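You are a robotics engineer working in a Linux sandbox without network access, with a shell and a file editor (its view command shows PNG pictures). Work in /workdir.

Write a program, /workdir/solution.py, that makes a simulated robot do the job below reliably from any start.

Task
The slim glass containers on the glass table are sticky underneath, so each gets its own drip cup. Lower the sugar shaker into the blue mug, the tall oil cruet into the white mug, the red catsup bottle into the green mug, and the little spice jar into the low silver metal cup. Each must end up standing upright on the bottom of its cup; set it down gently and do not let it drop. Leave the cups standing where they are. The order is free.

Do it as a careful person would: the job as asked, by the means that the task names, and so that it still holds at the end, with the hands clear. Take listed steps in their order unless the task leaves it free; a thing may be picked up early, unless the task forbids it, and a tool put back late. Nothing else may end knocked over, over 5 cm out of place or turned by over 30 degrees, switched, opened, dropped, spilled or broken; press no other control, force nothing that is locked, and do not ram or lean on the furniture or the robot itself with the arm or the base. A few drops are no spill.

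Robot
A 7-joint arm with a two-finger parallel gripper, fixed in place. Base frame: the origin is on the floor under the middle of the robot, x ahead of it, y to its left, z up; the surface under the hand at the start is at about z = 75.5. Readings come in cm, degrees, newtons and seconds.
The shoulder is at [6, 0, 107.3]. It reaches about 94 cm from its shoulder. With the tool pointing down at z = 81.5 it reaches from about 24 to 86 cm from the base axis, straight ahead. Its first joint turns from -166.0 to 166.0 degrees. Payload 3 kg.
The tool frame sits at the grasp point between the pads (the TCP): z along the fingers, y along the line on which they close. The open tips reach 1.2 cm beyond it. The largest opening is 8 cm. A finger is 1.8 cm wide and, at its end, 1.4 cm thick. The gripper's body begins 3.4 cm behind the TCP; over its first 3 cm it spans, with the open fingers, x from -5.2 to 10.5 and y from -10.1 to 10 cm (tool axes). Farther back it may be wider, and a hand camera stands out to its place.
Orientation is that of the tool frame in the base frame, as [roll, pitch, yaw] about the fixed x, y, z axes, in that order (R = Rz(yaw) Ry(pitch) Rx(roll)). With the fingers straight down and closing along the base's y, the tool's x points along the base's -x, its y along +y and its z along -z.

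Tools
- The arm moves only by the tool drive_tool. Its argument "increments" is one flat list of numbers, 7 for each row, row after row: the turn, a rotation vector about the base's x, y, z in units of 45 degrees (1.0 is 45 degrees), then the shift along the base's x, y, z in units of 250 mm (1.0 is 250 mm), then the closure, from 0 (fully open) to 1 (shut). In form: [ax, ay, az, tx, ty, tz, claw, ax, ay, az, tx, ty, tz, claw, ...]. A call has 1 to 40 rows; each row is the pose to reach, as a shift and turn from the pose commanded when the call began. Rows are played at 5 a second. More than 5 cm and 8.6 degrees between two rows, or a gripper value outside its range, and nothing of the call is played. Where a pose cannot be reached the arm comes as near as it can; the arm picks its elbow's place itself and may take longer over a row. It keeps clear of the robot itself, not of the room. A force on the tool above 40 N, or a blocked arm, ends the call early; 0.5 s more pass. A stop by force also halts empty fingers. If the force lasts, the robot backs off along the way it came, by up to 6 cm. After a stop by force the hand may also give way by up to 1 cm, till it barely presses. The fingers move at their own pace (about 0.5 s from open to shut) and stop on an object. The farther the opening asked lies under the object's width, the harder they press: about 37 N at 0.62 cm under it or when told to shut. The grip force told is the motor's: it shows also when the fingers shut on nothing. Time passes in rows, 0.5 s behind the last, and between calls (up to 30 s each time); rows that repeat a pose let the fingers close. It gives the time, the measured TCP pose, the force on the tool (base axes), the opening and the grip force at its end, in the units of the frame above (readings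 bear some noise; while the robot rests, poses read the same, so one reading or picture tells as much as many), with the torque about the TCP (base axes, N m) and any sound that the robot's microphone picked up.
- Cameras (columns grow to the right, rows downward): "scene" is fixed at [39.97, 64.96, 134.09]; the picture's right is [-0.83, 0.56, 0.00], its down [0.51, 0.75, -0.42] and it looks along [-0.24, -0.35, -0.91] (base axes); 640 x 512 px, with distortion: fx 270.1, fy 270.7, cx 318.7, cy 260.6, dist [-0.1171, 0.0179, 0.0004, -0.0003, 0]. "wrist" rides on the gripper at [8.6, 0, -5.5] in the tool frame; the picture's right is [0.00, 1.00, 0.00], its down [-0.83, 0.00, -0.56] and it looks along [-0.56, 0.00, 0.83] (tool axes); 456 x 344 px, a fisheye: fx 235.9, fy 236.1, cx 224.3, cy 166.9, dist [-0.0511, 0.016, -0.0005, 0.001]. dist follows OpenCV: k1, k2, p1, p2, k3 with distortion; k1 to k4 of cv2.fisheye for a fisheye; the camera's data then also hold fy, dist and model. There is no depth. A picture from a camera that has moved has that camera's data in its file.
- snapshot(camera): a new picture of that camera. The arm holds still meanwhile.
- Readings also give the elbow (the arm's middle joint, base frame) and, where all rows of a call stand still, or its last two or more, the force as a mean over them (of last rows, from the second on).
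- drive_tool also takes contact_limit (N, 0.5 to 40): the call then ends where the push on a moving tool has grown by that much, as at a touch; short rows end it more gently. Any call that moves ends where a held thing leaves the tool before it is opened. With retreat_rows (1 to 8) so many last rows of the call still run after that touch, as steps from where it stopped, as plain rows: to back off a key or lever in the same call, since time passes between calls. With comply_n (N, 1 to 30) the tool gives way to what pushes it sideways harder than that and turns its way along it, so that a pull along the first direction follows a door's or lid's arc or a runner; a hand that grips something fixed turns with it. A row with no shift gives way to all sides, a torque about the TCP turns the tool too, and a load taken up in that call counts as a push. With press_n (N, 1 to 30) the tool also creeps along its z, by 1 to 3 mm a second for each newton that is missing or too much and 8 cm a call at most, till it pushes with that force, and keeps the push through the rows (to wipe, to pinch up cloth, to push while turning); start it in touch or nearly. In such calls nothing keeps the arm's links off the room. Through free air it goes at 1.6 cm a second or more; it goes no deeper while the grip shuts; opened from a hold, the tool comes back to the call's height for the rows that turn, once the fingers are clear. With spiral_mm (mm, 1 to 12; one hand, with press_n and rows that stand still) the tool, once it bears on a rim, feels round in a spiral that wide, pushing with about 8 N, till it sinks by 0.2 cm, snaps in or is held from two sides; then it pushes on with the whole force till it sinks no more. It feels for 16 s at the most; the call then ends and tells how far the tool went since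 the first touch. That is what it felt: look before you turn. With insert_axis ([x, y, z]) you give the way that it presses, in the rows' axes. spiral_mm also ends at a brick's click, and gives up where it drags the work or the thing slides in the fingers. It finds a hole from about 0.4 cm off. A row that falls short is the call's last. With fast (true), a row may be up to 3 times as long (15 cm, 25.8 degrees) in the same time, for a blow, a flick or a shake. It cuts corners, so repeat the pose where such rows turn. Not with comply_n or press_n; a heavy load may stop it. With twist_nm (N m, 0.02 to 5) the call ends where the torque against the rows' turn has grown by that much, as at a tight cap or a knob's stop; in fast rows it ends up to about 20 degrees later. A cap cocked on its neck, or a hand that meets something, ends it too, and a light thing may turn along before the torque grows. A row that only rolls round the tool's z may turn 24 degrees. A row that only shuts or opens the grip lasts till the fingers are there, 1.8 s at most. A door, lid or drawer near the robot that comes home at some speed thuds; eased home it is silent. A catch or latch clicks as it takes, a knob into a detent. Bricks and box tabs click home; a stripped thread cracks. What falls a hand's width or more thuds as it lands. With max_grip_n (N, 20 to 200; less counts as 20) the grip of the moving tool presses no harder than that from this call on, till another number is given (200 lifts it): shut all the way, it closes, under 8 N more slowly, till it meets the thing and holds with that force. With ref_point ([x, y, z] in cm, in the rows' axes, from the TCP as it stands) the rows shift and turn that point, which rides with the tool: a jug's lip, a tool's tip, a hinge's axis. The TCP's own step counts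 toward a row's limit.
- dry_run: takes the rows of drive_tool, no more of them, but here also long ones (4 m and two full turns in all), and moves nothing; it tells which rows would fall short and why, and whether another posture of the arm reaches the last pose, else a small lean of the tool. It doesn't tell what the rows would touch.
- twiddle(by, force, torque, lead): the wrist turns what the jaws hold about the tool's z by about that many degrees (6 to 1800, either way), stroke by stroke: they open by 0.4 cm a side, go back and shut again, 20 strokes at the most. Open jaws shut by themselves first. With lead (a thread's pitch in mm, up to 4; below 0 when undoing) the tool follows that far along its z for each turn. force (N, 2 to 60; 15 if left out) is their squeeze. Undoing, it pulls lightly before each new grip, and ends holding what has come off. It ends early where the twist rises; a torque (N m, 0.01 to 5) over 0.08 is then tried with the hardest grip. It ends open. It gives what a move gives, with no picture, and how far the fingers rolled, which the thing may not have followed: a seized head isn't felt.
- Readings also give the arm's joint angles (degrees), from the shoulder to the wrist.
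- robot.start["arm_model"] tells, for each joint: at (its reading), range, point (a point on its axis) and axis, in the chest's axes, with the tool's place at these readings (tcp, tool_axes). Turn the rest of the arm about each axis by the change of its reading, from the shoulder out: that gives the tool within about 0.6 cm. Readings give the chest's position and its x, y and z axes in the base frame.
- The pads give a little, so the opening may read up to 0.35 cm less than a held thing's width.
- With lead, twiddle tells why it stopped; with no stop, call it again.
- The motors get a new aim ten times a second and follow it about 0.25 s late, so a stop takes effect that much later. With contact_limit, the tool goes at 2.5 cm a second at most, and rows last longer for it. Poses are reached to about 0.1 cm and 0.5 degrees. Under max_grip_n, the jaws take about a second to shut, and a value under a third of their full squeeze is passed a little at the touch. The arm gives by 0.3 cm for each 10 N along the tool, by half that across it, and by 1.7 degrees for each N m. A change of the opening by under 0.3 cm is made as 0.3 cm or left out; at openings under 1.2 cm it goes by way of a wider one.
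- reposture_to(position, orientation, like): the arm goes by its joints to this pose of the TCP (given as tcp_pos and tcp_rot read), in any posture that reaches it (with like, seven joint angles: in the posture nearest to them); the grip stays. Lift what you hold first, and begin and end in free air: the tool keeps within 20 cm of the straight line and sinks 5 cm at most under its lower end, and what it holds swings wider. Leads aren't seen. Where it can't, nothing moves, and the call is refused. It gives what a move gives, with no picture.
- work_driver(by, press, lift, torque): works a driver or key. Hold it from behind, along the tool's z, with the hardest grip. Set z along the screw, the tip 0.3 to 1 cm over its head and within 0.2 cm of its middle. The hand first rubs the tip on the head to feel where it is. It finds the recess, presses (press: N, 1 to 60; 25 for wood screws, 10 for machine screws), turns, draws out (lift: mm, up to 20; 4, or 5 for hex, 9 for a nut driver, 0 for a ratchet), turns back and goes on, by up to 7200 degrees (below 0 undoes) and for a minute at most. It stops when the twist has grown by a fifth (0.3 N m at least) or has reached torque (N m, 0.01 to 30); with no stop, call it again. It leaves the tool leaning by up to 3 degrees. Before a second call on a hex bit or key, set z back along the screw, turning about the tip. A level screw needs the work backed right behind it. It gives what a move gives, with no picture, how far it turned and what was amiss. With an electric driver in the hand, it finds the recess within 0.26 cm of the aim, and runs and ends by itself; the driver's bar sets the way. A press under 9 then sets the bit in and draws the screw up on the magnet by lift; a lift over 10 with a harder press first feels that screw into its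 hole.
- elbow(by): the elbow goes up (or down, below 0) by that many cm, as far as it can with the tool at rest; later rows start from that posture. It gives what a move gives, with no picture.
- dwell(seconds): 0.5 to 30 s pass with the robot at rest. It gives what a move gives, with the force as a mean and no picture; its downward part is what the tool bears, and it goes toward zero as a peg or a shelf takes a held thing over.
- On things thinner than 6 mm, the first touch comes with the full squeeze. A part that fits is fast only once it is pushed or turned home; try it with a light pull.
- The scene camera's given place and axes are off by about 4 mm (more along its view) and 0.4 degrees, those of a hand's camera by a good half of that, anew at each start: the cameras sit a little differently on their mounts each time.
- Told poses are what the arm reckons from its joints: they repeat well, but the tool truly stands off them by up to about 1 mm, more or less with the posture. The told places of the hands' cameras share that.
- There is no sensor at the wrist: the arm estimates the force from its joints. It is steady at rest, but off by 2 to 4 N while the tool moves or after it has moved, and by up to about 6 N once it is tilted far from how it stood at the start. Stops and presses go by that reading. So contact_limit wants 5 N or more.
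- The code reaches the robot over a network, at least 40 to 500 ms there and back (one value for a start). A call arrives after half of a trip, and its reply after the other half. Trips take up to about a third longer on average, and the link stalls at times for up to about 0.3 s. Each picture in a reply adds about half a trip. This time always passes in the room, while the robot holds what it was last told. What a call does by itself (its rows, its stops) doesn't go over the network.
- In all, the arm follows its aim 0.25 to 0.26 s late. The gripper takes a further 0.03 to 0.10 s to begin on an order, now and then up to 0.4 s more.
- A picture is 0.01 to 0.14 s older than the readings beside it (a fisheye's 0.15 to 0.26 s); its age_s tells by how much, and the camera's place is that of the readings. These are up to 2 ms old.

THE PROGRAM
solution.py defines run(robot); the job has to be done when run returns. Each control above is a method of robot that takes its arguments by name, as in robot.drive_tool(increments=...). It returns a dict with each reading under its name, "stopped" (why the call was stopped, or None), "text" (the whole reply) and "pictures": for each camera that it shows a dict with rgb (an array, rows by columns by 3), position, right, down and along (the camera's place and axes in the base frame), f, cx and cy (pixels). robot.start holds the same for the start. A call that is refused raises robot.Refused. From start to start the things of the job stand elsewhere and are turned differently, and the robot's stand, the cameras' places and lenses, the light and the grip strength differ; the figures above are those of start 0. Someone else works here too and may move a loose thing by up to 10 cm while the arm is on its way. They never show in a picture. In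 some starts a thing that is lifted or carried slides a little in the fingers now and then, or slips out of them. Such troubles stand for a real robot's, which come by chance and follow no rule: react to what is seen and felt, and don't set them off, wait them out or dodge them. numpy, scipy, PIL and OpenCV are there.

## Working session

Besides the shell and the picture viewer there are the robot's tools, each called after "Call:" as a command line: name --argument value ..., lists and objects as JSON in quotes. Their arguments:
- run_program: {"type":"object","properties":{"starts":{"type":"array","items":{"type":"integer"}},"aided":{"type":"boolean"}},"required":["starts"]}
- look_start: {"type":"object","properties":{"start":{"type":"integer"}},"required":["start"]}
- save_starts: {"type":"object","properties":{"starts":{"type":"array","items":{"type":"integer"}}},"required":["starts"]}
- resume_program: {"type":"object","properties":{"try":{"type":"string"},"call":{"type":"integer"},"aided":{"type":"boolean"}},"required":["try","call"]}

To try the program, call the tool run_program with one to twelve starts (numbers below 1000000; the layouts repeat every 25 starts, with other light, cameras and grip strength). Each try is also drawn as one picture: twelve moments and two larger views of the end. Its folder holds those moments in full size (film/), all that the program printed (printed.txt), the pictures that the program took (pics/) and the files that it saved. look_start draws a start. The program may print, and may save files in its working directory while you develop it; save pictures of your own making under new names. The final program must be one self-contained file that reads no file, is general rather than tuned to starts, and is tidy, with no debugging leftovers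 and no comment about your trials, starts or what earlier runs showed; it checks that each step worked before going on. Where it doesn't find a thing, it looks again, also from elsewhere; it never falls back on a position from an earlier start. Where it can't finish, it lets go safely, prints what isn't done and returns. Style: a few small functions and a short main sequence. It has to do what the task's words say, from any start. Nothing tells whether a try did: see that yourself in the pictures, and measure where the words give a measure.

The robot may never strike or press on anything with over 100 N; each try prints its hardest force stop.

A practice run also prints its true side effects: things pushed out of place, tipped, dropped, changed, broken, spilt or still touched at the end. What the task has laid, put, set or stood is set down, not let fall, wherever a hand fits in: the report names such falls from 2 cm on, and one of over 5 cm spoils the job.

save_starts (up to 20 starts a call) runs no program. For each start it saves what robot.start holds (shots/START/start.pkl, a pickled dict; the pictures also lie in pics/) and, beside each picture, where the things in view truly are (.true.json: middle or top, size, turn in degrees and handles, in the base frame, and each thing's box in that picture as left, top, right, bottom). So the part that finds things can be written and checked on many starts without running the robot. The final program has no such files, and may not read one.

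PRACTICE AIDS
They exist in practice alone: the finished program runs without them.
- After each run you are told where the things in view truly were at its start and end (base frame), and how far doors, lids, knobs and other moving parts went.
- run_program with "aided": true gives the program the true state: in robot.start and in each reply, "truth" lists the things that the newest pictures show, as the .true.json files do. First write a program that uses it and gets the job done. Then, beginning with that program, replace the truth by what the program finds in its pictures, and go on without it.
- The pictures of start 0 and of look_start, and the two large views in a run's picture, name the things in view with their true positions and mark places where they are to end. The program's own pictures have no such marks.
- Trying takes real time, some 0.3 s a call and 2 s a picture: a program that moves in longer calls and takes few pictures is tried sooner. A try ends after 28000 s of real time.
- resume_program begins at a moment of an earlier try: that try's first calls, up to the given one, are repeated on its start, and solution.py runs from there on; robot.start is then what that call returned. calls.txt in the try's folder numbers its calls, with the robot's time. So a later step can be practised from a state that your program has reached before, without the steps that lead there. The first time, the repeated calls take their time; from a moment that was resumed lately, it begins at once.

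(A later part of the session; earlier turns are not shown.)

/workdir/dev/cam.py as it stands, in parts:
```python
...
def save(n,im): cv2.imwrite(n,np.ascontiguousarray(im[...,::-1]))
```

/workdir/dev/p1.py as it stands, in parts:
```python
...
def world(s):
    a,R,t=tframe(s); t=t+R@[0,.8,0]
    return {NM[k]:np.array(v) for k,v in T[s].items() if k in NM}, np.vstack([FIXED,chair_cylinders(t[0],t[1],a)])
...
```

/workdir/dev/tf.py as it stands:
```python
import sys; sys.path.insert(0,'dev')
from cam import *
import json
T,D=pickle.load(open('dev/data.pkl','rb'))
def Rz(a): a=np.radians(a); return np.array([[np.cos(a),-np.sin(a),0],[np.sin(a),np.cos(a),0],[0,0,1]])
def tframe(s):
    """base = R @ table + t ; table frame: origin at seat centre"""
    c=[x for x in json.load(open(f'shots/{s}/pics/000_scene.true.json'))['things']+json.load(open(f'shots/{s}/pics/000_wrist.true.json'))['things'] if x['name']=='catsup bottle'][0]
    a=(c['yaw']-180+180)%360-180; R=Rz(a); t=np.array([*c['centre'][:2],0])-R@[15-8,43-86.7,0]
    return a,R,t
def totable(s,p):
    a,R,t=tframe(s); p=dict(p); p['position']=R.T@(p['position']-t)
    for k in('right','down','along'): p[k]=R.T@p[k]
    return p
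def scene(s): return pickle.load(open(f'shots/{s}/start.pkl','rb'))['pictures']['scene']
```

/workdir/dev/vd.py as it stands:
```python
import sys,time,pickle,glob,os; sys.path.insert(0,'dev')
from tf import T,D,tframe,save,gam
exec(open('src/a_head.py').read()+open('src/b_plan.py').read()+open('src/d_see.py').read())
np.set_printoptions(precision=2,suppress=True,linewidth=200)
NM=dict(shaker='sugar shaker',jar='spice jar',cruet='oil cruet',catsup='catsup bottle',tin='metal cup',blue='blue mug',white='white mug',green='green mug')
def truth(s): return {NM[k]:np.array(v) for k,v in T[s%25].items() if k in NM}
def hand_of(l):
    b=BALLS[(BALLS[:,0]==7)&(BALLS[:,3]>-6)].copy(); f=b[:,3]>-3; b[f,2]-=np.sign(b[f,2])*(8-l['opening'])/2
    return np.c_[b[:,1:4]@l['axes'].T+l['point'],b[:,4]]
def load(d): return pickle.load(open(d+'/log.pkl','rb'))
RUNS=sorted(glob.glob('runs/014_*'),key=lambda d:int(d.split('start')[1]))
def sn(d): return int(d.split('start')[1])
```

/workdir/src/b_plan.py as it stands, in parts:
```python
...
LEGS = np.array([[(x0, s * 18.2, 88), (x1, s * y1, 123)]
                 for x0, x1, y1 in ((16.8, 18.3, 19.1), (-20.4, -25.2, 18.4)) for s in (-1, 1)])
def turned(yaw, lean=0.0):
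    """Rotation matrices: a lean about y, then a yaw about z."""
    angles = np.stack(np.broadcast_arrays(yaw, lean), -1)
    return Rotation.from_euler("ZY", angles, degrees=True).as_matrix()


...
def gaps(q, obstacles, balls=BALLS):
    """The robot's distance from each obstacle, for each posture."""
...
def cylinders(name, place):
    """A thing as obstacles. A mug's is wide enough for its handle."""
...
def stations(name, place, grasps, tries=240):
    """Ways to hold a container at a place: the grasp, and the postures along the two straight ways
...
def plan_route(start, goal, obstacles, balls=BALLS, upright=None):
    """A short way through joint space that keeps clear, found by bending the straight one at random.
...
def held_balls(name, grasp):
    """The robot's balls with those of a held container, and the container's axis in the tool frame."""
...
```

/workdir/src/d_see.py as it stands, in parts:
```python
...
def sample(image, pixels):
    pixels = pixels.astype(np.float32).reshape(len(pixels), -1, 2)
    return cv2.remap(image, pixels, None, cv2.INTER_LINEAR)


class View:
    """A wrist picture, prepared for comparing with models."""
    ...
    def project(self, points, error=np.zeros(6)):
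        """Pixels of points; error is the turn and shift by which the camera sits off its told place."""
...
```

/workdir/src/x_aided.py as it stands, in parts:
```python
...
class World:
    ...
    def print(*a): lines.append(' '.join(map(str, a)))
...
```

Call:
run_program --starts '[37,38,39,40,41,42,43,44,45,46,47,48]' --aided true

```text
start 37: the program ran to its end; ended at 305 s after 173 calls; force stops 0; side effects: none; picture: runs/016_start37/film.png
truly, at the start (base frame, cm): sugar shaker middle [33.5, 13.0, 82.2], turned -4.0 degrees; mug top [51.1, 10.4, 76.1], turned 79.0 degrees; spice jar middle [63.4, 61.2, 80.5], turned -60.0 degrees; grounds cup top [95.9, 7.8, 75.9], turned -10.0 degrees; oil cruet middle [45.8, 35.5, 86.5], turned -93.0 degrees; mug top [62.8, 31.9, 76.1], turned 116.0 degrees; catsup bottle middle [53.0, 45.0, 86.1], turned 90.0 degrees; mug top [76.7, 22.6, 76.1], turned -5.0 degrees; cruet stopper middle [45.8, 35.5, 100.8], turned -93.0 degrees; shaker cap middle [33.5, 13.0, 88.5], turned -4.0 degrees
truly, at the end (base frame, cm): sugar shaker middle [51.3, 10.3, 82.8], turned 1.0 degrees; mug top [51.1, 10.4, 76.1], turned 79.0 degrees; spice jar middle [96.0, 7.9, 80.9], turned -62.0 degrees; grounds cup top [95.9, 7.8, 75.9], turned -10.0 degrees; oil cruet middle [62.8, 31.9, 87.1], turned -119.0 degrees; mug top [62.8, 31.9, 76.1], turned 116.0 degrees; catsup bottle middle [76.7, 22.6, 86.7], turned 65.0 degrees; mug top [76.7, 22.6, 76.1], turned -5.0 degrees; cruet stopper middle [62.8, 31.9, 101.4], turned -119.0 degrees; mug middle [78.2, 22.5, 80.3], turned -5.0 degrees; mug middle [62.1, 33.3, 80.3], turned 116.0 degrees; shaker cap middle [51.3, 10.3, 89.1], turned 1.0 degrees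; tin cup middle [95.9, 7.8, 78.5], turned -10.0 degrees; mug middle [51.4, 11.9, 80.3], turned 79.0 degrees
truly, parts that move: glass cleaner bottle trigger turns from 0 (shut) to 20 (open) degrees: -0 at the start, -0 to -0 on the way, -0 at the end
todo [] wall 946

start 38: the program ran to its end; ended at 225 s after 160 calls; force stops 0; side effects: none; picture: runs/016_start38/film.png
truly, at the start (base frame, cm): sugar shaker middle [37.8, 27.3, 82.2], turned 77.0 degrees; mug top [54.2, 50.6, 76.1], turned 100.0 degrees; spice jar middle [12.7, 41.9, 80.5], turned -94.0 degrees; grounds cup top [43.7, 60.5, 75.9], turned -1.0 degrees; oil cruet middle [33.8, 37.5, 86.5], turned 100.0 degrees; mug top [41.8, 49.2, 76.1], turned -91.0 degrees; catsup bottle middle [20.0, 43.0, 86.1], turned 180.0 degrees; mug top [21.9, 56.7, 76.1], turned -7.0 degrees; cruet stopper middle [33.8, 37.5, 100.8], turned 100.0 degrees; shaker cap middle [37.8, 27.3, 88.5], turned 77.0 degrees; mug middle [41.8, 47.6, 80.3], turned -91.0 degrees; mug middle [54.0, 52.1, 80.3], turned 100.0 degrees; mug middle [23.5, 56.5, 80.3], turned -7.0 degrees; tin cup middle [43.7, 60.5, 78.5], turned -1.0 degrees; shopping list middle [71.0, 29.0, 75.6], its own corners [[76.2, 34.3, 75.5], [63.9, 31.0, 75.5], [65.9, 23.7, 75.5], [78.1, 26.9, 75.5]], 100% lying open
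truly, at the end (base frame, cm): sugar shaker middle [54.2, 50.6, 82.8], turned 81.0 degrees; mug top [54.2, 50.6, 76.1], turned 100.0 degrees; spice jar middle [43.9, 60.5, 80.9], turned 173.0 degrees; oil cruet middle [41.9, 49.2, 87.1], turned 89.0 degrees; catsup bottle middle [22.0, 56.7, 87.1], turned -177.0 degrees; cruet stopper middle [41.9, 49.2, 101.4], turned 89.0 degrees; shaker cap middle [54.2, 50.6, 89.1], turned 81.0 degrees; mug middle [41.8, 47.6, 80.3], turned -91.0 degrees; mug middle [54.0, 52.1, 80.3], turned 100.0 degrees; tin cup middle [43.7, 60.5, 78.5], turned -1.0 degrees; mug middle [23.5, 56.5, 80.3], turned -7.0 degrees; shopping list middle [71.0, 29.0, 75.6], its own corners [[76.2, 34.3, 75.5], [63.9, 31.0, 75.5], [65.9, 23.7, 75.5], [78.1, 26.9, 75.5]], 100% lying open; quilted mat middle [81.0, 56.9, 75.7], its own corners [[65.5, 78.2, 75.8], [67.1, 36.0, 75.7], [95.7, 36.1, 75.0], [94.1, 78.2, 75.7]], 100% lying open
todo [] wall 693

start 39: the program ran to its end; ended at 226 s after 164 calls; force stops 0; side effects: none; picture: runs/016_start39/film.png
truly, at the start (base frame, cm): sugar shaker middle [34.2, 35.5, 82.2], turned 36.0 degrees; mug top [62.6, 53.2, 76.1], turned -54.0 degrees; spice jar middle [18.0, 63.2, 80.5], turned 166.0 degrees; grounds cup top [54.0, 73.1, 75.9], turned -47.0 degrees; oil cruet middle [37.3, 47.2, 86.5], turned -111.0 degrees; mug top [43.9, 57.4, 76.1], turned 110.0 degrees; catsup bottle middle [25.0, 48.0, 86.1], turned -180.0 degrees; mug top [31.0, 65.0, 76.1], turned 180.0 degrees; cruet stopper middle [37.3, 47.2, 100.8], turned -111.0 degrees; shaker cap middle [34.2, 35.5, 88.5], turned 36.0 degrees; mug middle [29.4, 65.0, 80.3], turned 180.0 degrees; mug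 middle [43.4, 58.9, 80.3], turned 110.0 degrees
truly, at the end (base frame, cm): sugar shaker middle [62.5, 53.2, 82.8], turned 38.0 degrees; mug top [62.6, 53.2, 76.1], turned -54.0 degrees; spice jar middle [53.9, 73.1, 80.9], turned 171.0 degrees; grounds cup top [54.0, 73.1, 75.9], turned -47.0 degrees; oil cruet middle [44.0, 57.4, 87.1], turned -128.0 degrees; mug top [43.9, 57.4, 76.1], turned 110.0 degrees; catsup bottle middle [31.1, 65.0, 87.1], turned -162.0 degrees; mug top [31.0, 65.0, 76.1], turned -180.0 degrees; shaker cap middle [62.5, 53.2, 89.1], turned 38.0 degrees; cruet stopper middle [44.0, 57.4, 101.4], turned -128.0 degrees; mug middle [63.5, 51.9, 80.3], turned -54.0 degrees; mug middle [43.4, 58.9, 80.3], turned 110.0 degrees; tin cup middle [54.0, 73.1, 78.5], turned -47.0 degrees; shopping list middle [76.0, 34.0, 75.6], its own corners [[81.2, 39.3, 75.5], [68.9, 36.0, 75.5], [70.8, 28.7, 75.5], [83.1, 32.0, 75.5]], 100% lying open; quilted mat middle [85.9, 61.9, 75.7], its own corners [[70.4, 83.3, 75.8], [72.1, 41.1, 75.7], [100.7, 41.2, 75.0], [99.1, 83.3, 75.7]], 100% lying open; mug middle [29.4, 65.0, 80.3], turned -180.0 degrees
todo [] wall 715

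start 40: the program ran to its end; ended at 262 s after 171 calls; force stops 0; side effects: none; picture: runs/016_start40/film.png
truly, at the start (base frame, cm): sugar shaker middle [51.7, 18.3, 82.2], turned 94.0 degrees; mug top [39.2, 25.3, 76.1], turned 67.0 degrees; spice jar middle [19.2, 50.1, 80.5], turned -100.0 degrees; grounds cup top [77.8, 49.1, 75.9], turned 133.0 degrees; oil cruet middle [26.2, 29.8, 86.5], turned -159.0 degrees; mug top [51.5, 33.6, 76.1], turned -25.0 degrees; catsup bottle middle [26.9, 41.0, 86.1], turned 135.0 degrees; mug top [35.4, 48.1, 76.1], turned 45.0 degrees; cruet stopper middle [26.2, 29.8, 100.8], turned -159.0 degrees; mug middle [36.4, 49.2, 80.3], turned 45.0 degrees
truly, at the end (base frame, cm): sugar shaker middle [39.1, 25.3, 82.8], turned 129.0 degrees; spice jar middle [77.9, 49.1, 80.9], turned -34.0 degrees; grounds cup top [77.8, 49.1, 75.9], turned 133.0 degrees; oil cruet middle [51.4, 33.6, 87.1], turned -180.0 degrees; mug top [51.5, 33.6, 76.1], turned -25.0 degrees; catsup bottle middle [35.4, 48.1, 87.1], turned 131.0 degrees; cruet stopper middle [51.4, 33.6, 101.4], turned -180.0 degrees; mug middle [36.5, 49.2, 80.3], turned 45.0 degrees; shaker cap middle [39.1, 25.3, 89.1], turned 129.0 degrees; mug middle [53.0, 32.9, 80.3], turned -25.0 degrees; mug middle [39.8, 26.7, 80.3], turned 67.0 degrees
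todo [] wall 777

start 41: the program ran to its end; ended at 232 s after 164 calls; force stops 0; side effects: none; picture: runs/016_start41/film.png
truly, at the start (base frame, cm): sugar shaker middle [43.2, 27.6, 82.2], turned 149.0 degrees; mug top [53.6, 51.1, 76.1], turned 133.0 degrees; spice jar middle [11.9, 39.6, 80.5], turned -173.0 degrees; grounds cup top [48.1, 71.2, 75.9], turned -49.0 degrees; oil cruet middle [39.6, 36.5, 86.5], turned -66.0 degrees; mug top [34.4, 54.9, 76.1], turned 9.0 degrees; catsup bottle middle [20.0, 43.0, 86.1], turned -180.0 degrees; mug top [23.0, 54.7, 76.1], turned -153.0 degrees; mug middle [21.6, 54.0, 80.3], turned -153.0 degrees; mug middle [35.9, 55.1, 80.3], turned 9.0 degrees; cruet stopper middle [39.6, 36.5, 100.8], turned -66.0 degrees; iron chair middle [8.2, 87.8, 73.0], turned -90.0 degrees; shaker cap middle [43.2, 27.6, 88.5], turned 149.0 degrees
truly, at the end (base frame, cm): sugar shaker middle [53.7, 51.3, 82.8], turned 124.0 degrees; spice jar middle [48.2, 71.2, 80.9], turned 125.0 degrees; grounds cup top [48.1, 71.2, 75.9], turned -49.0 degrees; oil cruet middle [34.4, 54.9, 87.1], turned -59.0 degrees; catsup bottle middle [23.0, 54.7, 87.0], turned 180.0 degrees; cruet stopper middle [34.4, 54.9, 101.4], turned -59.0 degrees; shaker cap middle [53.7, 51.3, 89.1], turned 124.0 degrees; mug middle [35.9, 55.1, 80.3], turned 9.0 degrees; mug middle [52.5, 52.2, 80.3], turned 133.0 degrees; mug middle [21.6, 54.0, 80.3], turned -153.0 degrees; tin cup middle [48.1, 71.2, 78.5], turned -49.0 degrees
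todo [] wall 749

start 42: the program ran to its end; ended at 269 s after 168 calls; force stops 0; side effects: none; picture: runs/016_start42/film.png
truly, at the start (base frame, cm): sugar shaker middle [58.5, 40.3, 82.2], turned 83.0 degrees; mug top [59.6, 65.3, 76.1], turned -174.0 degrees; spice jar middle [6.9, 65.8, 80.5], turned 145.0 degrees; grounds cup top [42.5, 77.4, 75.9], turned 71.0 degrees; oil cruet middle [30.9, 48.8, 86.5], turned -4.0 degrees; mug top [39.0, 58.0, 76.1], turned 179.0 degrees; catsup bottle middle [20.0, 53.0, 86.1], turned 180.0 degrees; mug top [22.8, 63.8, 76.1], turned 84.0 degrees; cruet stopper middle [30.9, 48.8, 100.8], turned -4.0 degrees; shaker cap middle [58.5, 40.3, 88.5], turned 83.0 degrees
truly, at the end (base frame, cm): spice jar middle [42.6, 77.3, 80.9], turned 97.0 degrees; grounds cup top [42.5, 77.4, 75.9], turned 71.0 degrees; oil cruet middle [39.0, 58.0, 87.1], turned -13.0 degrees; catsup bottle middle [22.8, 63.9, 87.1], turned 179.0 degrees; cruet stopper middle [39.0, 58.0, 101.4], turned -13.0 degrees; mug middle [23.0, 65.4, 80.3], turned 84.0 degrees; mug middle [37.5, 58.0, 80.3], turned 179.0 degrees; tin cup middle [42.5, 77.4, 78.5], turned 71.0 degrees
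todo [] wall 774

start 43: the program ran to its end; ended at 260 s after 163 calls; force stops 0; side effects: none; picture: runs/016_start43/film.png
truly, at the start (base frame, cm): sugar shaker middle [45.8, 14.6, 82.2], turned 93.0 degrees; mug top [56.0, 24.6, 76.1], turned -101.0 degrees; spice jar middle [34.2, 68.5, 80.5], turned 123.0 degrees; grounds cup top [77.9, 49.7, 75.9], turned -45.0 degrees; oil cruet middle [37.9, 35.6, 86.5], turned -110.0 degrees; mug top [49.8, 42.1, 76.1], turned -144.0 degrees; catsup bottle middle [33.9, 48.1, 86.1], turned 135.0 degrees; mug top [50.2, 55.9, 76.1], turned 135.0 degrees; cruet stopper middle [37.9, 35.6, 100.8], turned -110.0 degrees; shaker cap middle [45.8, 14.6, 88.5], turned 93.0 degrees; mug middle [48.5, 41.2, 80.3], turned -144.0 degrees; mug middle [55.7, 23.1, 80.3], turned -101.0 degrees; mug middle [49.1, 57.0, 80.3], turned 135.0 degrees
truly, at the end (base frame, cm): sugar shaker middle [56.0, 24.6, 82.8], turned 100.0 degrees; mug top [56.0, 24.6, 76.1], turned -101.0 degrees; spice jar middle [77.9, 49.9, 80.9], turned 119.0 degrees; grounds cup top [77.9, 49.7, 75.9], turned -44.0 degrees; oil cruet middle [49.8, 42.1, 87.1], turned -132.0 degrees; catsup bottle middle [50.0, 56.0, 87.1], turned 155.0 degrees; mug top [50.1, 55.9, 76.1], turned 135.0 degrees; shaker cap middle [56.0, 24.6, 89.1], turned 100.0 degrees; mug middle [55.7, 23.1, 80.3], turned -101.0 degrees; cruet stopper middle [49.8, 42.1, 101.4], turned -132.0 degrees; mug middle [48.5, 41.2, 80.3], turned -144.0 degrees; shopping list middle [60.1, 2.1, 75.6], its own corners [[67.5, 2.2, 75.5], [56.5, 8.6, 75.5], [52.7, 2.0, 75.5], [63.7, -4.3, 75.5]], 100% lying open; mug middle [49.0, 57.0, 80.3], turned 135.0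 degrees; tin cup middle [77.9, 49.7, 78.5], turned -44.0 degrees; quilted mat middle [86.9, 14.8, 75.7], its own corners [[91.0, 40.9, 75.8], [62.3, 9.9, 75.7], [82.6, -10.3, 75.0], [111.3, 20.6, 75.7]], 100% lying open
todo [] wall 752

start 44: the program ran to its end; ended at 275 s after 170 calls; force stops 0; side effects: none; picture: runs/016_start44/film.png
truly, at the start (base frame, cm): sugar shaker middle [43.8, 9.4, 82.2], turned 74.0 degrees; spice jar middle [26.7, 69.1, 80.5], turned 113.0 degrees; grounds cup top [75.8, 47.5, 75.9], turned 118.0 degrees; oil cruet middle [31.5, 38.0, 86.5], turned -80.0 degrees; catsup bottle middle [26.9, 48.1, 86.1], turned 135.0 degrees; cruet stopper middle [31.5, 38.0, 100.8], turned -80.0 degrees; shaker cap middle [43.8, 9.4, 88.5], turned 74.0 degrees; mug middle [52.3, 45.9, 80.3], turned 38.0 degrees; mug middle [35.5, 53.4, 80.3], turned 135.0 degrees; mug middle [58.8, 35.6, 80.3], turned -42.0 degrees; shopping list middle [53.0, 2.1, 75.6], its own corners [[60.4, 2.2, 75.5], [49.4, 8.6, 75.5], [45.6, 2.0, 75.5], [56.6, -4.3, 75.5]], 100% lying open
truly, at the end (base frame, cm): sugar shaker middle [51.1, 45.0, 82.8], turned 81.0 degrees; spice jar middle [75.8, 47.5, 80.9], turned 57.0 degrees; grounds cup top [75.8, 47.5, 75.9], turned 118.0 degrees; oil cruet middle [57.8, 36.6, 87.1], turned -117.0 degrees; catsup bottle middle [36.6, 52.3, 87.1], turned 125.0 degrees; mug top [36.6, 52.3, 76.1], turned 135.0 degrees; cruet stopper middle [57.8, 36.6, 101.4], turned -117.0 degrees; mug middle [58.8, 35.6, 80.3], turned -42.0 degrees; shaker cap middle [51.1, 45.0, 89.1], turned 81.0 degrees; mug middle [52.3, 45.9, 80.3], turned 38.0 degrees; quilted mat middle [79.8, 14.8, 75.7],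 its own corners [[83.9, 40.9, 75.8], [55.3, 9.9, 75.7], [75.5, -10.3, 75.0], [104.2, 20.6, 75.7]], 100% lying open; tin cup middle [75.8, 47.5, 78.5], turned 118.0 degrees; shopping list middle [53.0, 2.1, 75.6], its own corners [[60.4, 2.2, 75.5], [49.4, 8.6, 75.5], [45.6, 2.0, 75.5], [56.6, -4.3, 75.5]], 100% lying open; mug middle [35.5, 53.4, 80.3], turned 135.0 degrees
truly, parts that move: glass cleaner bottle trigger turns from 0 (shut) to 20 (open) degrees: -0 at the start, -0 to -0 on the way, -0 at the end
todo [] wall 840

start 45: the program ran to its end; ended at 293 s after 175 calls; force stops 0; side effects: none; picture: runs/016_start45/film.png
truly, at the start (base frame, cm): sugar shaker middle [42.6, 36.7, 82.2], turned 104.0 degrees; mug top [56.0, 73.0, 76.1], turned -93.0 degrees; spice jar middle [6.3, 57.6, 80.5], turned 32.0 degrees; grounds cup top [44.5, 78.7, 75.9], turned -133.0 degrees; oil cruet middle [19.1, 43.4, 86.5], turned 26.0 degrees; mug top [49.8, 50.4, 76.1], turned -166.0 degrees; catsup bottle middle [15.0, 53.0, 86.1], turned 180.0 degrees; mug top [37.3, 64.4, 76.1], turned 179.0 degrees; cruet stopper middle [19.1, 43.4, 100.8], turned 26.0 degrees; shaker cap middle [42.6, 36.7, 88.5], turned 104.0 degrees; mug middle [48.3, 50.0, 80.3], turned -166.0 degrees; mug middle [35.8, 64.4, 80.3], turned 179.0 degrees; shopping list middle [66.0, 39.0, 75.6], its own corners [[71.2, 44.3, 75.5], [58.9, 41.0, 75.5], [60.9, 33.7, 75.5], [73.1, 36.9, 75.5]], 100% lying open
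truly, at the end (base frame, cm): sugar shaker middle [56.2, 72.9, 82.8], turned 113.0 degrees; spice jar middle [44.6, 78.7, 80.9], turned 50.0 degrees; grounds cup top [44.5, 78.7, 75.9], turned -133.0 degrees; oil cruet middle [49.9, 50.3, 87.1], turned -24.0 degrees; catsup bottle middle [37.4, 64.4, 87.1], turned 169.0 degrees; cruet stopper middle [49.9, 50.3, 101.4], turned -24.0 degrees; shaker cap middle [56.2, 72.9, 89.1], turned 113.0 degrees; mug middle [35.8, 64.4, 80.3], turned 179.0 degrees; tin cup middle [44.5, 78.7, 78.5], turned -133.0 degrees; mug middle [48.3, 50.0, 80.3], turned -166.0 degrees; mug middle [56.0, 71.4, 80.3], turned -93.0 degrees
todo [] wall 870

start 46: the program ran to its end; ended at 98 s after 77 calls; force stops 0; side effects: syrup is still touched; picture: runs/016_start46/film.png
truly, at the start (base frame, cm): sugar shaker middle [46.4, 21.5, 82.2], turned 4.0 degrees; mug top [68.2, 23.4, 76.1], turned -73.0 degrees; spice jar middle [49.7, 68.2, 80.5], turned -153.0 degrees; grounds cup top [84.0, 21.5, 75.9], turned -151.0 degrees; oil cruet middle [51.0, 51.1, 86.5], turned -107.0 degrees; mug top [47.8, 34.2, 76.1], turned -176.0 degrees; catsup bottle middle [48.0, 60.0, 86.1], turned 90.0 degrees; mug top [69.1, 37.2, 76.1], turned 151.0 degrees; shaker cap middle [46.4, 21.5, 88.5], turned 4.0 degrees; shopping list middle [34.0, 9.0, 75.6], its own corners [[39.3, 3.9, 75.5], [36.0, 16.1, 75.5], [28.7, 14.2, 75.5], [32.0, 1.9, 75.5]], 100% lying open; quilted mat middle [61.9, -0.9, 75.7], its own corners [[83.2, 14.6, 75.8], [41.1, 12.9, 75.7], [41.2, -15.7, 75.0], [83.3, -14.0, 75.7]], 100% lying open; mug middle [46.2, 34.1, 80.3], turned -176.0 degrees; mug middle [68.6, 21.9, 80.3], turned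 -73.0 degrees
truly, at the end (base frame, cm): sugar shaker middle [68.2, 23.4, 82.8], turned -5.0 degrees; mug top [68.2, 23.4, 76.1], turned -73.0 degrees; spice jar middle [49.7, 68.2, 80.5], turned -153.0 degrees; grounds cup top [84.0, 21.5, 75.9], turned -151.0 degrees; oil cruet middle [51.0, 51.1, 86.5], turned -107.0 degrees; catsup bottle middle [48.0, 60.0, 98.1], turned 90.0 degrees; cruet stopper middle [51.0, 51.1, 100.8], turned -107.0 degrees; mug middle [46.2, 34.1, 80.3], turned -176.0 degrees; mug middle [67.7, 38.0, 80.3], turned 151.0 degrees
todo ['spice jar', 'catsup bottle', 'oil cruet'] wall 327

start 47: the program ran to its end; ended at 230 s after 163 calls; force stops 0; side effects: none; picture: runs/016_start47/film.png
truly, at the start (base frame, cm): sugar shaker middle [44.2, 30.8, 82.2], turned 33.0 degrees; spice jar middle [13.0, 59.4, 80.5], turned 137.0 degrees; grounds cup top [44.6, 75.3, 75.9], turned -172.0 degrees; oil cruet middle [56.0, 38.3, 86.5], turned -5.0 degrees; mug top [37.7, 49.7, 76.1], turned 80.0 degrees; catsup bottle middle [20.0, 48.0, 86.1], turned -180.0 degrees; mug top [26.0, 65.0, 76.1], turned 180.0 degrees; cruet stopper middle [56.0, 38.3, 100.8], turned -5.0 degrees; shaker cap middle [44.2, 30.8, 88.5], turned 33.0 degrees; mug middle [38.0, 51.2, 80.3], turned 80.0 degrees; mug middle [54.1, 54.3, 80.3], turned -2.0 degrees; mug middle [24.4, 65.0, 80.3], turned 180.0 degrees; shopping list middle [71.0, 34.0, 75.6], its own corners [[76.2, 39.3, 75.5], [63.9, 36.0, 75.5], [65.8, 28.7, 75.5], [78.1, 32.0, 75.5]], 100% lying open; tin cup middle [44.6, 75.3, 78.5], turned -172.0 degrees
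truly, at the end (base frame, cm): sugar shaker middle [52.5, 54.5, 82.8], turned 54.0 degrees; spice jar middle [44.5, 75.3, 80.9], turned -139.0 degrees; grounds cup top [44.6, 75.3, 75.9], turned -172.0 degrees; oil cruet middle [37.5, 49.6, 87.1], turned 14.0 degrees; catsup bottle middle [26.0, 64.9, 87.1], turned -160.0 degrees; cruet stopper middle [37.5, 49.6, 101.4], turned 14.0 degrees; mug middle [38.0, 51.2, 80.3], turned 80.0 degrees; shaker cap middle [52.5, 54.5, 89.1], turned 54.0 degrees; mug middle [54.1, 54.3, 80.3], turned -2.0 degrees; mug middle [24.5, 65.0, 80.3], turned -180.0 degrees; shopping list middle [71.0, 34.0, 75.6], its own corners [[76.2, 39.3, 75.5], [63.9, 36.0, 75.5], [65.8, 28.7, 75.5], [78.1, 32.0, 75.5]], 100% lying open; tin cup middle [44.6, 75.3, 78.5], turned -172.0 degrees
todo [] wall 705

start 48: the program ran to its end; ended at 274 s after 170 calls; force stops 0; side effects: none; picture: runs/016_start48/film.png
truly, at the start (base frame, cm): sugar shaker middle [32.8, 28.4, 82.2], turned 51.0 degrees; mug top [58.6, 41.9, 76.1], turned 37.0 degrees; spice jar middle [21.6, 67.9, 80.5], turned 75.0 degrees; oil cruet middle [22.3, 38.6, 86.5], turned -175.0 degrees; mug top [33.7, 47.5, 76.1], turned -143.0 degrees; catsup bottle middle [19.8, 55.2, 86.1], turned 135.0 degrees; mug top [54.7, 54.8, 76.1], turned 134.0 degrees; shaker cap middle [32.8, 28.4, 88.5], turned 51.0 degrees; cruet stopper middle [22.3, 38.6, 100.8], turned -175.0 degrees; shopping list middle [46.0, 9.2, 75.6], its own corners [[53.4, 9.3, 75.5], [42.4, 15.7, 75.5], [38.6, 9.1, 75.5], [49.6, 2.7, 75.5]], 100% lying open; mug middle [32.4, 46.6, 80.3], turned -143.0 degrees
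truly, at the end (base frame, cm): sugar shaker middle [58.7, 41.9, 82.8], turned 45.0 degrees; spice jar middle [60.8, 64.1, 80.9], turned -169.0 degrees; oil cruet middle [33.7, 47.5, 87.1], turned 164.0 degrees; catsup bottle middle [54.7, 54.8, 87.0], turned 106.0 degrees; cruet stopper middle [33.7, 47.5, 101.4], turned 164.0 degrees; mug middle [32.4, 46.6, 80.3], turned -143.0 degrees; mug middle [59.9, 42.9, 80.3], turned 37.0 degrees; mug middle [53.6, 55.9, 80.3], turned 134.0 degrees; tin cup middle [60.7, 64.0, 78.5], turned -29.0 degrees; shopping list middle [46.0, 9.2, 75.6], its own corners [[53.4, 9.3, 75.5], [42.4, 15.7, 75.5], [38.6, 9.1, 75.5], [49.6, 2.7, 75.5]], 100% lying open; quilted mat middle [72.7, 21.9, 75.7], its own corners [[76.9, 47.9, 75.8], [48.2, 17.0, 75.7], [68.5, -3.2, 75.0], [97.1, 27.7, 75.7]], 100% lying open
truly, parts that move: glass cleaner bottle trigger turns from 0 (shut) to 20 (open) degrees: -0 at the start, -0 to -0 on the way, -0 at the end
todo [] wall 812
```

```bash
cd /workdir; grep -h -A1 -E "EVENT|FAILED|refused" runs/016_*/log.txt | cut -c1-400; tail -12 runs/016_start46/log.txt | cut -c1-300; for s in 37 38 39 40 41 42 43 44 45 47 48; do echo -n "$s: "; awk '/^==/{printf "%s ",$2} /^ lift|^ hover/{printf "%s/%s ",$(NF-2),$NF}' runs/016_start$s/log.txt; echo; done; grep -h "DBG hop" runs/016_*/log.txt | awk '{n[$3]++; if($7>3.5)big[$3]++} END{for(k in n)print k,n[k],big[k]}'; grep -h "hop glide" runs/016_*/log.txt | sort -k7 -n -r | head -8
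```

```text
FAILED Setback('there is no free way') t: 92.9
tcp_pos: [48.0, 59.99, 107.81]
tcp_rot: [179.9, 0.3, 70.4]
ft_force: [1.5, 1.1, -7.5]
mean force: [1.51, 1.09, -7.45]
torque: [-0.09, 0.07, 0.05]
opening: 2.62
finger_force: 36.4
joint angles: [48.1, 36.4, 10.7, 65.3, -6.6, 79.2, -192.4]
elbow: [21.7, 19.79, 127.9]
chest position: [0.01, 0.0, 107.29]
chest axes: [[1.0, 0.0, -0.0001], [0.0, 1.0, -0.0001], [0.0001, 0.0001, 1.0]]
[{'name': 'sugar shaker', 'centre': [68.2, 23.4, 82.8], 'size': [5.8, 5.8, 13.5], 'yaw': -5.0, 'tilt': 0, 'foot_top_z': [76.1, 89.6]}, {'name': 'mug', 'top': [68.2, 23.4, 76.1], 'size': [5.1, 5.1], 'yaw': -73.0}, {'name': 'spice jar', 'centre': [49.7, 68.2, 80.5], 'size': [4.5, 4.3, 10.0], 'yaw': -1
[{'name': 'sugar shaker', 'centre': [68.2, 23.4, 82.8], 'size': [5.8, 5.8, 13.5], 'yaw': -5.0, 'tilt': 0, 'foot_top_z': [76.1, 89.6]}, {'name': 'mug', 'top': [68.2, 23.4, 76.1], 'size': [5.1, 5.1], 'yaw': -73.0}, {'name': 'spice jar', 'centre': [49.7, 68.2, 80.5], 'size': [4.5, 4.3, 10.0], 'yaw': -1
37: spice 0.07/0 0.10/0 sugar 0.04/1 0.08/1 oil -0.01/0 0.04/0 catsup 0.09/0 0.06/0 
38: sugar -0.04/0 0.04/0 catsup 0.00/0 -0.07/0 spice 0.03/0 0.00/0 oil -0.05/0 -0.03/0 
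39: spice 0.01/0 -0.02/0 catsup -0.03/0 0.05/0 oil 0.12/0 0.08/0 sugar 0.07/0 0.01/0 
40: spice -0.02/0 -0.01/0 oil 0.02/0 -0.00/0 sugar 0.00/0 0.11/1 catsup -0.02/0 0.02/0 
41: sugar 0.05/1 -0.04/0 catsup -0.08/0 -0.08/0 spice -0.01/0 -0.08/0 oil 0.04/0 0.04/0 
42: spice -0.04/0 -0.01/0 sugar -0.01/0 -0.01/0 oil -0.01/0 0.04/0 catsup -0.01/0 0.09/0 
43: catsup -0.05/0 0.01/0 spice -0.01/0 0.03/0 oil -0.01/0 -0.01/1 sugar -0.02/0 0.03/1 
44: sugar 0.04/0 0.03/0 catsup 0.01/0 -0.01/0 spice -0.05/0 0.01/0 oil 0.10/0 0.06/0 
45: sugar -0.15/0 -0.06/0 spice -0.02/0 0.05/1 oil 0.03/0 0.09/0 catsup 0.10/0 0.09/0 
47: sugar -0.01/0 0.07/0 catsup 0.02/0 0.01/0 spice -0.03/0 -0.01/0 oil -0.00/0 0.03/0 
48: spice -0.05/0 -0.02/0 sugar 0.04/0 -0.01/0 catsup 0.06/0 0.07/0 oil -0.03/0 -0.02/1 
glide 230 1
repo 14 
DBG hop glide pred 1.7 off 3.7
DBG hop glide pred 2.8 off 3.1
DBG hop glide pred 2.8 off 3.0
DBG hop glide pred 2.5 off 2.9
DBG hop glide pred 2.4 off 2.9
DBG hop glide pred 2.8 off 2.8
DBG hop glide pred 2.7 off 2.8
DBG hop glide pred 2.7 off 2.7
```

```bash
cd /workdir; grep -B8 FAILED runs/016_start46/log.txt | cut -c1-200; grep -h "DBG route" runs/016_*/log.txt runs/014_*/log.txt | awk '{print $4}' | sort -n | tail -8 | xargs; grep -h -B1 -A3 "hop repo" runs/016_*/log.txt | grep -E "repo" | xargs; cat dev/p1.py | head -30
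```

```text
 placed [0. 0.] 0 [76.1, 89.6] None
== catsup bottle lean 0 gap 2.7
DBG route short 0.1 len 129 t 71.4
 at t 87.0 p [48.02, 59.93, 95.86] f [0.0, -0.3, 0.9] o 8.0 g 0.0 
 grip t 88.6 p [47.97, 59.93, 95.84] f [-1.2, -0.7, 0.8] o 2.62 g 36.1 
 lift t 92.9 p [48.0, 59.99, 107.81] f [1.5, 1.1, -7.5] o 2.62 g 36.4  d [0.   0.01] slid 0.01 tilt 0
DBG view seen 1.00 dist 35 dq 10
DBG route short 3.1 len 69 t 92.9
FAILED Setback('there is no free way') t: 92.9
1.4 1.4 1.5 1.5 1.6 1.7 1.8 3.1
DBG hop repo pred 3.4 off 0.1 DBG hop repo pred 3.1 off 0.1 DBG hop repo pred 4.6 off 0.6 DBG hop repo pred 5.6 off 0.9 DBG hop repo pred 5.0 off 0.8 DBG hop repo pred 3.3 off 0.1 DBG hop repo pred 4.1 off 0.5 DBG hop repo pred 3.0 off 0.2 DBG hop repo pred 3.5 off 0.5 DBG hop repo pred 4.5 off 0.9 DBG hop repo pred 3.5 off 0.5 DBG hop repo pred 5.8 off 1.3 DBG hop repo pred 3.2 off 0.3 DBG hop repo pred 3.9 off 0.1
import sys,time; sys.path.insert(0,'dev')
from tf import T,D,tframe
exec(open('src/a_head.py').read()+open('src/b_plan.py').read())
np.set_printoptions(precision=0,suppress=True,linewidth=200)
NM=dict(shaker='sugar shaker',jar='spice jar',cruet='oil cruet',catsup='catsup bottle',tin='metal cup',blue='blue mug',white='white mug',green='green mug')
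def world(s):
    a,R,t=tframe(s); t=t+R@[0,.8,0]
    return {NM[k]:np.array(v) for k,v in T[s].items() if k in NM}, np.vstack([FIXED,chair_cylinders(t[0],t[1],a)])
if __name__=='__main__':
  for s in map(int,sys.argv[1:]):
    places,room=world(s); t0=time.time()
    steps=plan_job(places,room,list(CUP_OF)); print(s,'%.1fs'%(time.time()-t0))
    q=np.array([50,-30,0,120,0,80,-100.])
    for c,st in steps:
        if st is None: print('   NONE'); continue
        name,g,pick,put,gap=st; t0=time.time()
        obs=lambda skip=None:np.vstack([room]+[cylinders(n,p) for n,p in places.items() if n!=skip])
        p1,g1=plan_route(q,pick[0],obs()); p2,g2=plan_route(pick[-1],put[-1],obs(name),*held_balls(name,g))
        L=lambda p:abs(np.diff(p,axis=0)).max(1).sum()
        print(f'   {name:14s} c{c:5.1f} lean{GRASPS[name][g][0]:3d} gap{gap:4.1f} | route {g1:4.1f} L{L(p1):4.0f} carry {g2:4.1f} L{L(p2):4.0f} {time.time()-t0:.1f}s',flush=True)
        places[name]=places[CUP_OF[name]]; q=put[0]
```

```bash
cd /workdir; cat > dev/p3.py <<'EOF'
import sys; sys.path.insert(0,'dev')
from p1 import *
np.set_printoptions(precision=1,suppress=True,linewidth=220)
places,room=world(21); places['sugar shaker']=places['blue mug']; name='catsup bottle'
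q=np.array([48.1, 36.4, 10.7, 65.3, -6.6, 79.2, -192.4])
obs=np.vstack([room]+[cylinders(n,p) for n,p in places.items() if n!=name]); balls,up=held_balls(name,0)
gs,ways=stations(name,places['green mug'],[0],600)
c=np.exp(2-gaps(ways,obs[np.hypot(*(obs[:,:2]-places['green mug']).T)>1]).min((1,2),initial=4))+np.linalg.norm(ways[:,-1]-q,axis=1)/250
for k in c.argsort()[:6]:
    t0=time.time(); p,s=plan_route(q,ways[k,-1],obs,balls,up); g=gaps(p,obs,balls)
    print(ways[k,-1],'short %.1f'%s,'%.1fs'%(time.time()-t0),g.min(1)[:16], obs[g.min(0).argmin()])
EOF
python dev/p3.py
```

```text
[  32.    35.8   -2.2   65.7    1.3   78.5 -176.9] short 0.2 0.7s [3.1 3.7 4.3 4.6 4.9 5.3 5.7 6.1 6.4 6.5 6.6 6.7 6.7 6.8 6.8 6.9] [69.1 37.2  4.  85. ]
[  29.5   35.8    1.6   65.7   -0.9   78.5 -175.7] short 0.0 0.7s [3.1 3.7 3.9 4.  4.1 4.2 4.3 4.5 5.  4.9 4.8 4.7 4.7 4.6 4.5 4.5] [69.1 37.2  4.  85. ]
[  30.4   35.8    0.2   65.7   -0.1   78.5 -175.5] short 0.0 0.6s [3.1 3.1 2.9 3.1 3.4 2.9 2.7 4.4 4.9 4.9 4.8 4.5 4.7 4.7 4.6 4.5] [69.1 37.2  4.  85. ]
[  27.2   35.9    5.1   65.7   -3.    78.5 -174.6] short 0.0 0.7s [3.1 4.  4.2 4.5 4.8 5.1 5.4 5.7 6.  5.9 5.9 6.  6.  6.2 6.3 4.3] [69.1 37.2  4.  85. ]
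[  24.    36.1   10.    65.7   -6.    78.7 -171.2] short 0.3 0.7s [3.1 3.8 3.8 3.8 3.8 3.9 3.9 3.6 3.4 3.5 3.6 3.7 3.8 3.9 4.  4.1] [ 73.5  48.9   2.2 123.5]
[  22.2   36.4   12.7   65.6   -7.7   78.8 -170.2] short 0.0 0.7s [3.1 3.1 3.2 3.3 3.6 4.  4.7 5.5 5.8 5.7 5.  4.6 4.3 4.5 5.1 6. ] [69.1 37.2  4.  85. ]
```

```bash
cd /workdir; sed -i "s#^RUNS=.*#RUNS=sorted(glob.glob('runs/014_*')+glob.glob('runs/016_*'),key=lambda d:int(d.split('start')[1]))#" dev/vd.py; cat > dev/c1.py <<'EOF'
import sys; sys.path.insert(0,'dev')
from vd import *
import warnings; warnings.simplefilter('ignore')
X,Y=np.meshgrid(np.arange(-30,120,.5),np.arange(-20,130,.5)); G=np.dstack([X,Y,0*X+80.7]); ims=[]
for d in RUNS[::2]:
    V=[View(l['pic'],hand_of(l)) for l in load(d) if l['tag']=='survey']
    S=[]
    for v in V:
        px=v.project(G); S.append(np.where(sample(v.edges,px)[...,2:]>.99,sample(v.colour,px),np.nan))
    M=np.nan_to_num(np.exp(np.nanmedian(S,0))-25).clip(0,255).astype(np.uint8); ims.append(gam(M)[::-1])
save('dev/o.png',np.vstack([np.hstack(ims[:6]),np.hstack(ims[6:12])]))
EOF
python dev/c1.py
```

```text
(no output)
```

View /workdir/dev/o.png

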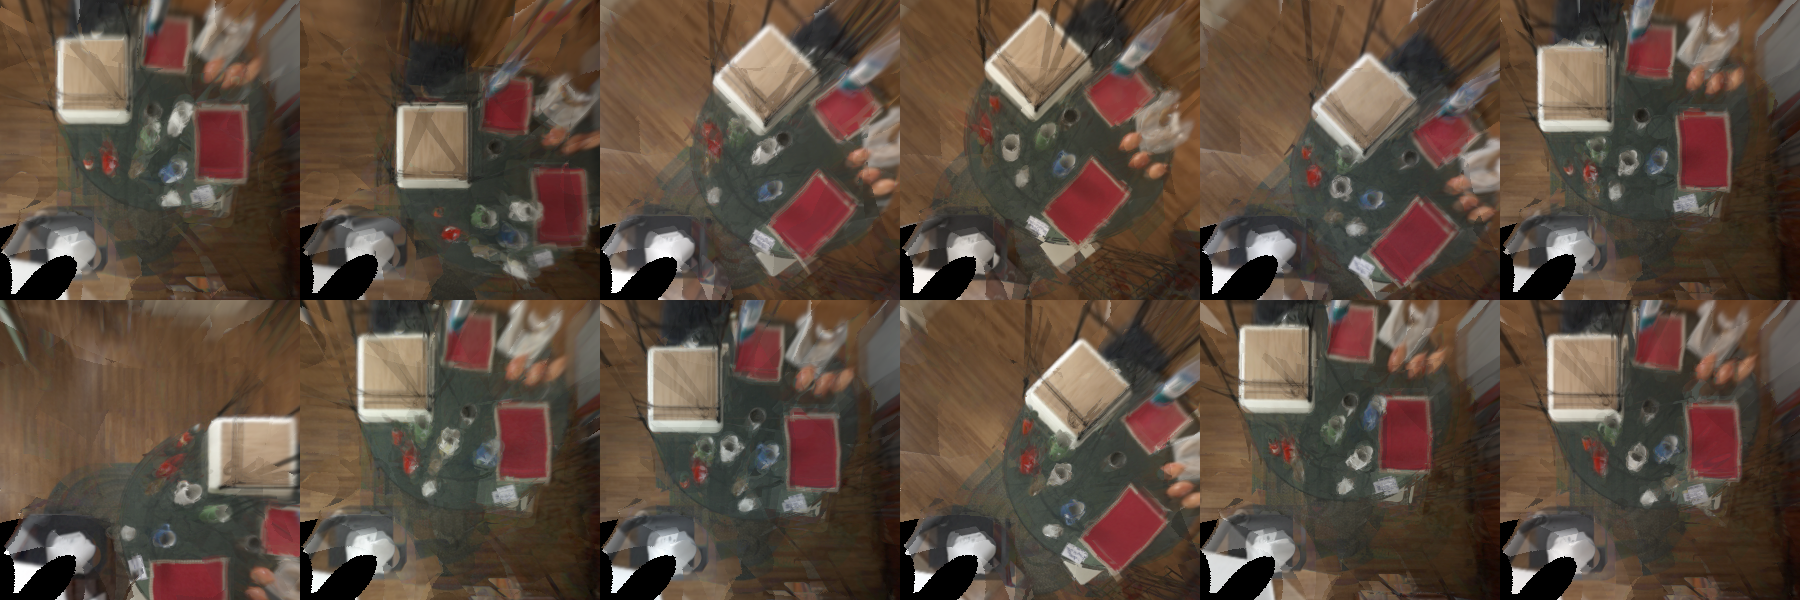

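```bash
cd /workdir; cat > dev/c2.py <<'EOF'
import sys; sys.path.insert(0,'dev')
from vd import *
def colours(views, points):
    """Mean log colour of points over the views that show them."""
    pixels = [view.project(points) for view in views]
    clear = np.array([sample(view.edges, p)[..., 2:] for view, p in zip(views, pixels)]) + 1e-4
    return (clear * [sample(view.colour, p) for view, p in zip(views, pixels)]).sum(0) / clear.sum(0)
def find_chair(views):
    grid = np.stack(np.meshgrid(np.arange(-60.0, 150), np.arange(-60.0, 150), 80.7), -1)[:, :, 0]
    ground = colours(views, grid)[..., 2].astype(np.float32)
    patch = grid[36:85, 36:85]
    matches = []
    for yaw in range(0, 180, 3):
        beyond = (abs(patch @ turned(yaw))[..., :2] - (17.75, 16)).max(-1)
        seat = np.interp(beyond, [-0.5, 0.5, 2.5, 3.5], [0.6, 1, 1, 0]).astype(np.float32)
        _, score, _, corner = cv2.minMaxLoc(cv2.matchTemplate(ground, seat, cv2.TM_CCOEFF_NORMED))
        matches.append((score, *np.subtract(corner, 36), yaw))
    score, *rough = max(matches)
    near = np.arange(-4, 4.1, 0.5)
    poses = rough + np.array(list(itertools.product(near, near, np.add.outer([0, 90, 180, 270], near[::2]).ravel())))
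    legs = np.linspace(LEGS[:, 0], LEGS[:, 1], 12).reshape(-1, 3)
    points = legs @ turned(poses[:, 2]).swapaxes(1, 2) + poses[:, None] * [1, 1, 0]
    br = colours(views, points).mean((1, 2))
    k=br.argmin(); other=br[abs(poses[:,2]-poses[k,2])>30].min()
    return poses[k], score, rough, other-br[k]
if __name__=='__main__':
  for d in RUNS:
    V=[View(l['pic'],hand_of(l)) for l in load(d) if l['tag']=='survey']; t0=time.time()
    p,sc,rough,m=find_chair(V); a,R,t=tframe(sn(d)%25); t=t+R@[0,.8,0]
    print(sn(d),'%.2f'%sc,(np.array(rough[:2])-t[:2])@R[:2,:2],(rough[2]-a+90)%180-90,'|',(p[:2]-t[:2])@R[:2,:2],(p[2]-a+180)%360-180,'%.2f'%m,'%.1fs'%(time.time()-t0))
EOF
python dev/c2.py
```

```text
0 0.72 [-1.  -2.5] -90.0 | [-0.5  1. ] 0.0 0.14 1.0s
1 0.74 [-0.71 -1.3 ] -90.0 | [0.35 0.47] 0.0 0.02 0.8s
2 0.77 [-1.  -0.5] -90.0 | [0.5 0. ] 0.0 0.05 0.8s
3 0.69 [-1.  -1.5] -90.0 | [0. 0.] -1.0 0.07 0.9s
4 0.70 [ 0.14 -0.73] -90.0 | [ 0.85 -0.02] -1.0 0.01 0.8s
5 0.70 [-1.  -1.5] -90.0 | [0. 0.] 0.0 0.03 0.8s
6 0.74 [-0.42 -1.3 ] -90.0 | [-0.07 -0.24] -1.0 0.20 0.9s
7 0.67 [ 1.  -1.5] -90.0 | [ 0.5 -0. ] -1.0 0.16 0.7s
8 0.75 [-0.71 -1.3 ] -90.0 | [0.35 0.47] 0.0 0.04 0.6s
9 0.70 [-1.  -0.5] -90.0 | [0.  0.5] -1.0 0.07 0.7s
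10 0.70 [-1.  -1.5] -90.0 | [-5.   2.5] 4.0 0.07 0.6s
11 0.71 [-0.  -1.5] -90.0 | [-0.5 -2. ] -89.0 0.02 0.6s
37 0.67 [-0.  -1.5] -90.0 | [0. 0.] -1.0 0.08 0.8s
38 0.71 [ 0.  -1.5] -90.0 | [0. 0.] 0.0 0.06 0.7s
39 0.72 [-1.  -0.5] -90.0 | [0.5 0. ] 0.0 0.15 0.6s
40 0.75 [-0.   -0.59] -90.0 | [0.35 0.47] 0.0 0.04 0.7s
41 0.70 [-1.  -1.5] -90.0 | [-0.5  1. ] 0.0 0.01 0.7s
42 0.70 [-1.  -1.5] -90.0 | [-0.5  0.5] -1.0 0.13 0.7s
43 0.73 [-0.64 -1.37] -90.0 | [-0.28  0.4 ] -1.0 0.06 0.8s
44 0.76 [ 0.07 -2.07] -90.0 | [-0.28  0.4 ] 0.0 0.12 0.7s
45 0.67 [ 0.  -1.5] -90.0 | [0.5 0. ] 0.0 0.11 0.7s
46 0.69 [ 1.  -1.5] -90.0 | [-1.  -1.5] -90.0 0.09 0.7s
47 0.71 [-1.  -1.5] -90.0 | [-4.  0.] -89.0 0.00 0.6s
48 0.73 [ 0.92 -1.37] -90.0 | [0.21 0.75] -1.0 0.05 0.8s
```

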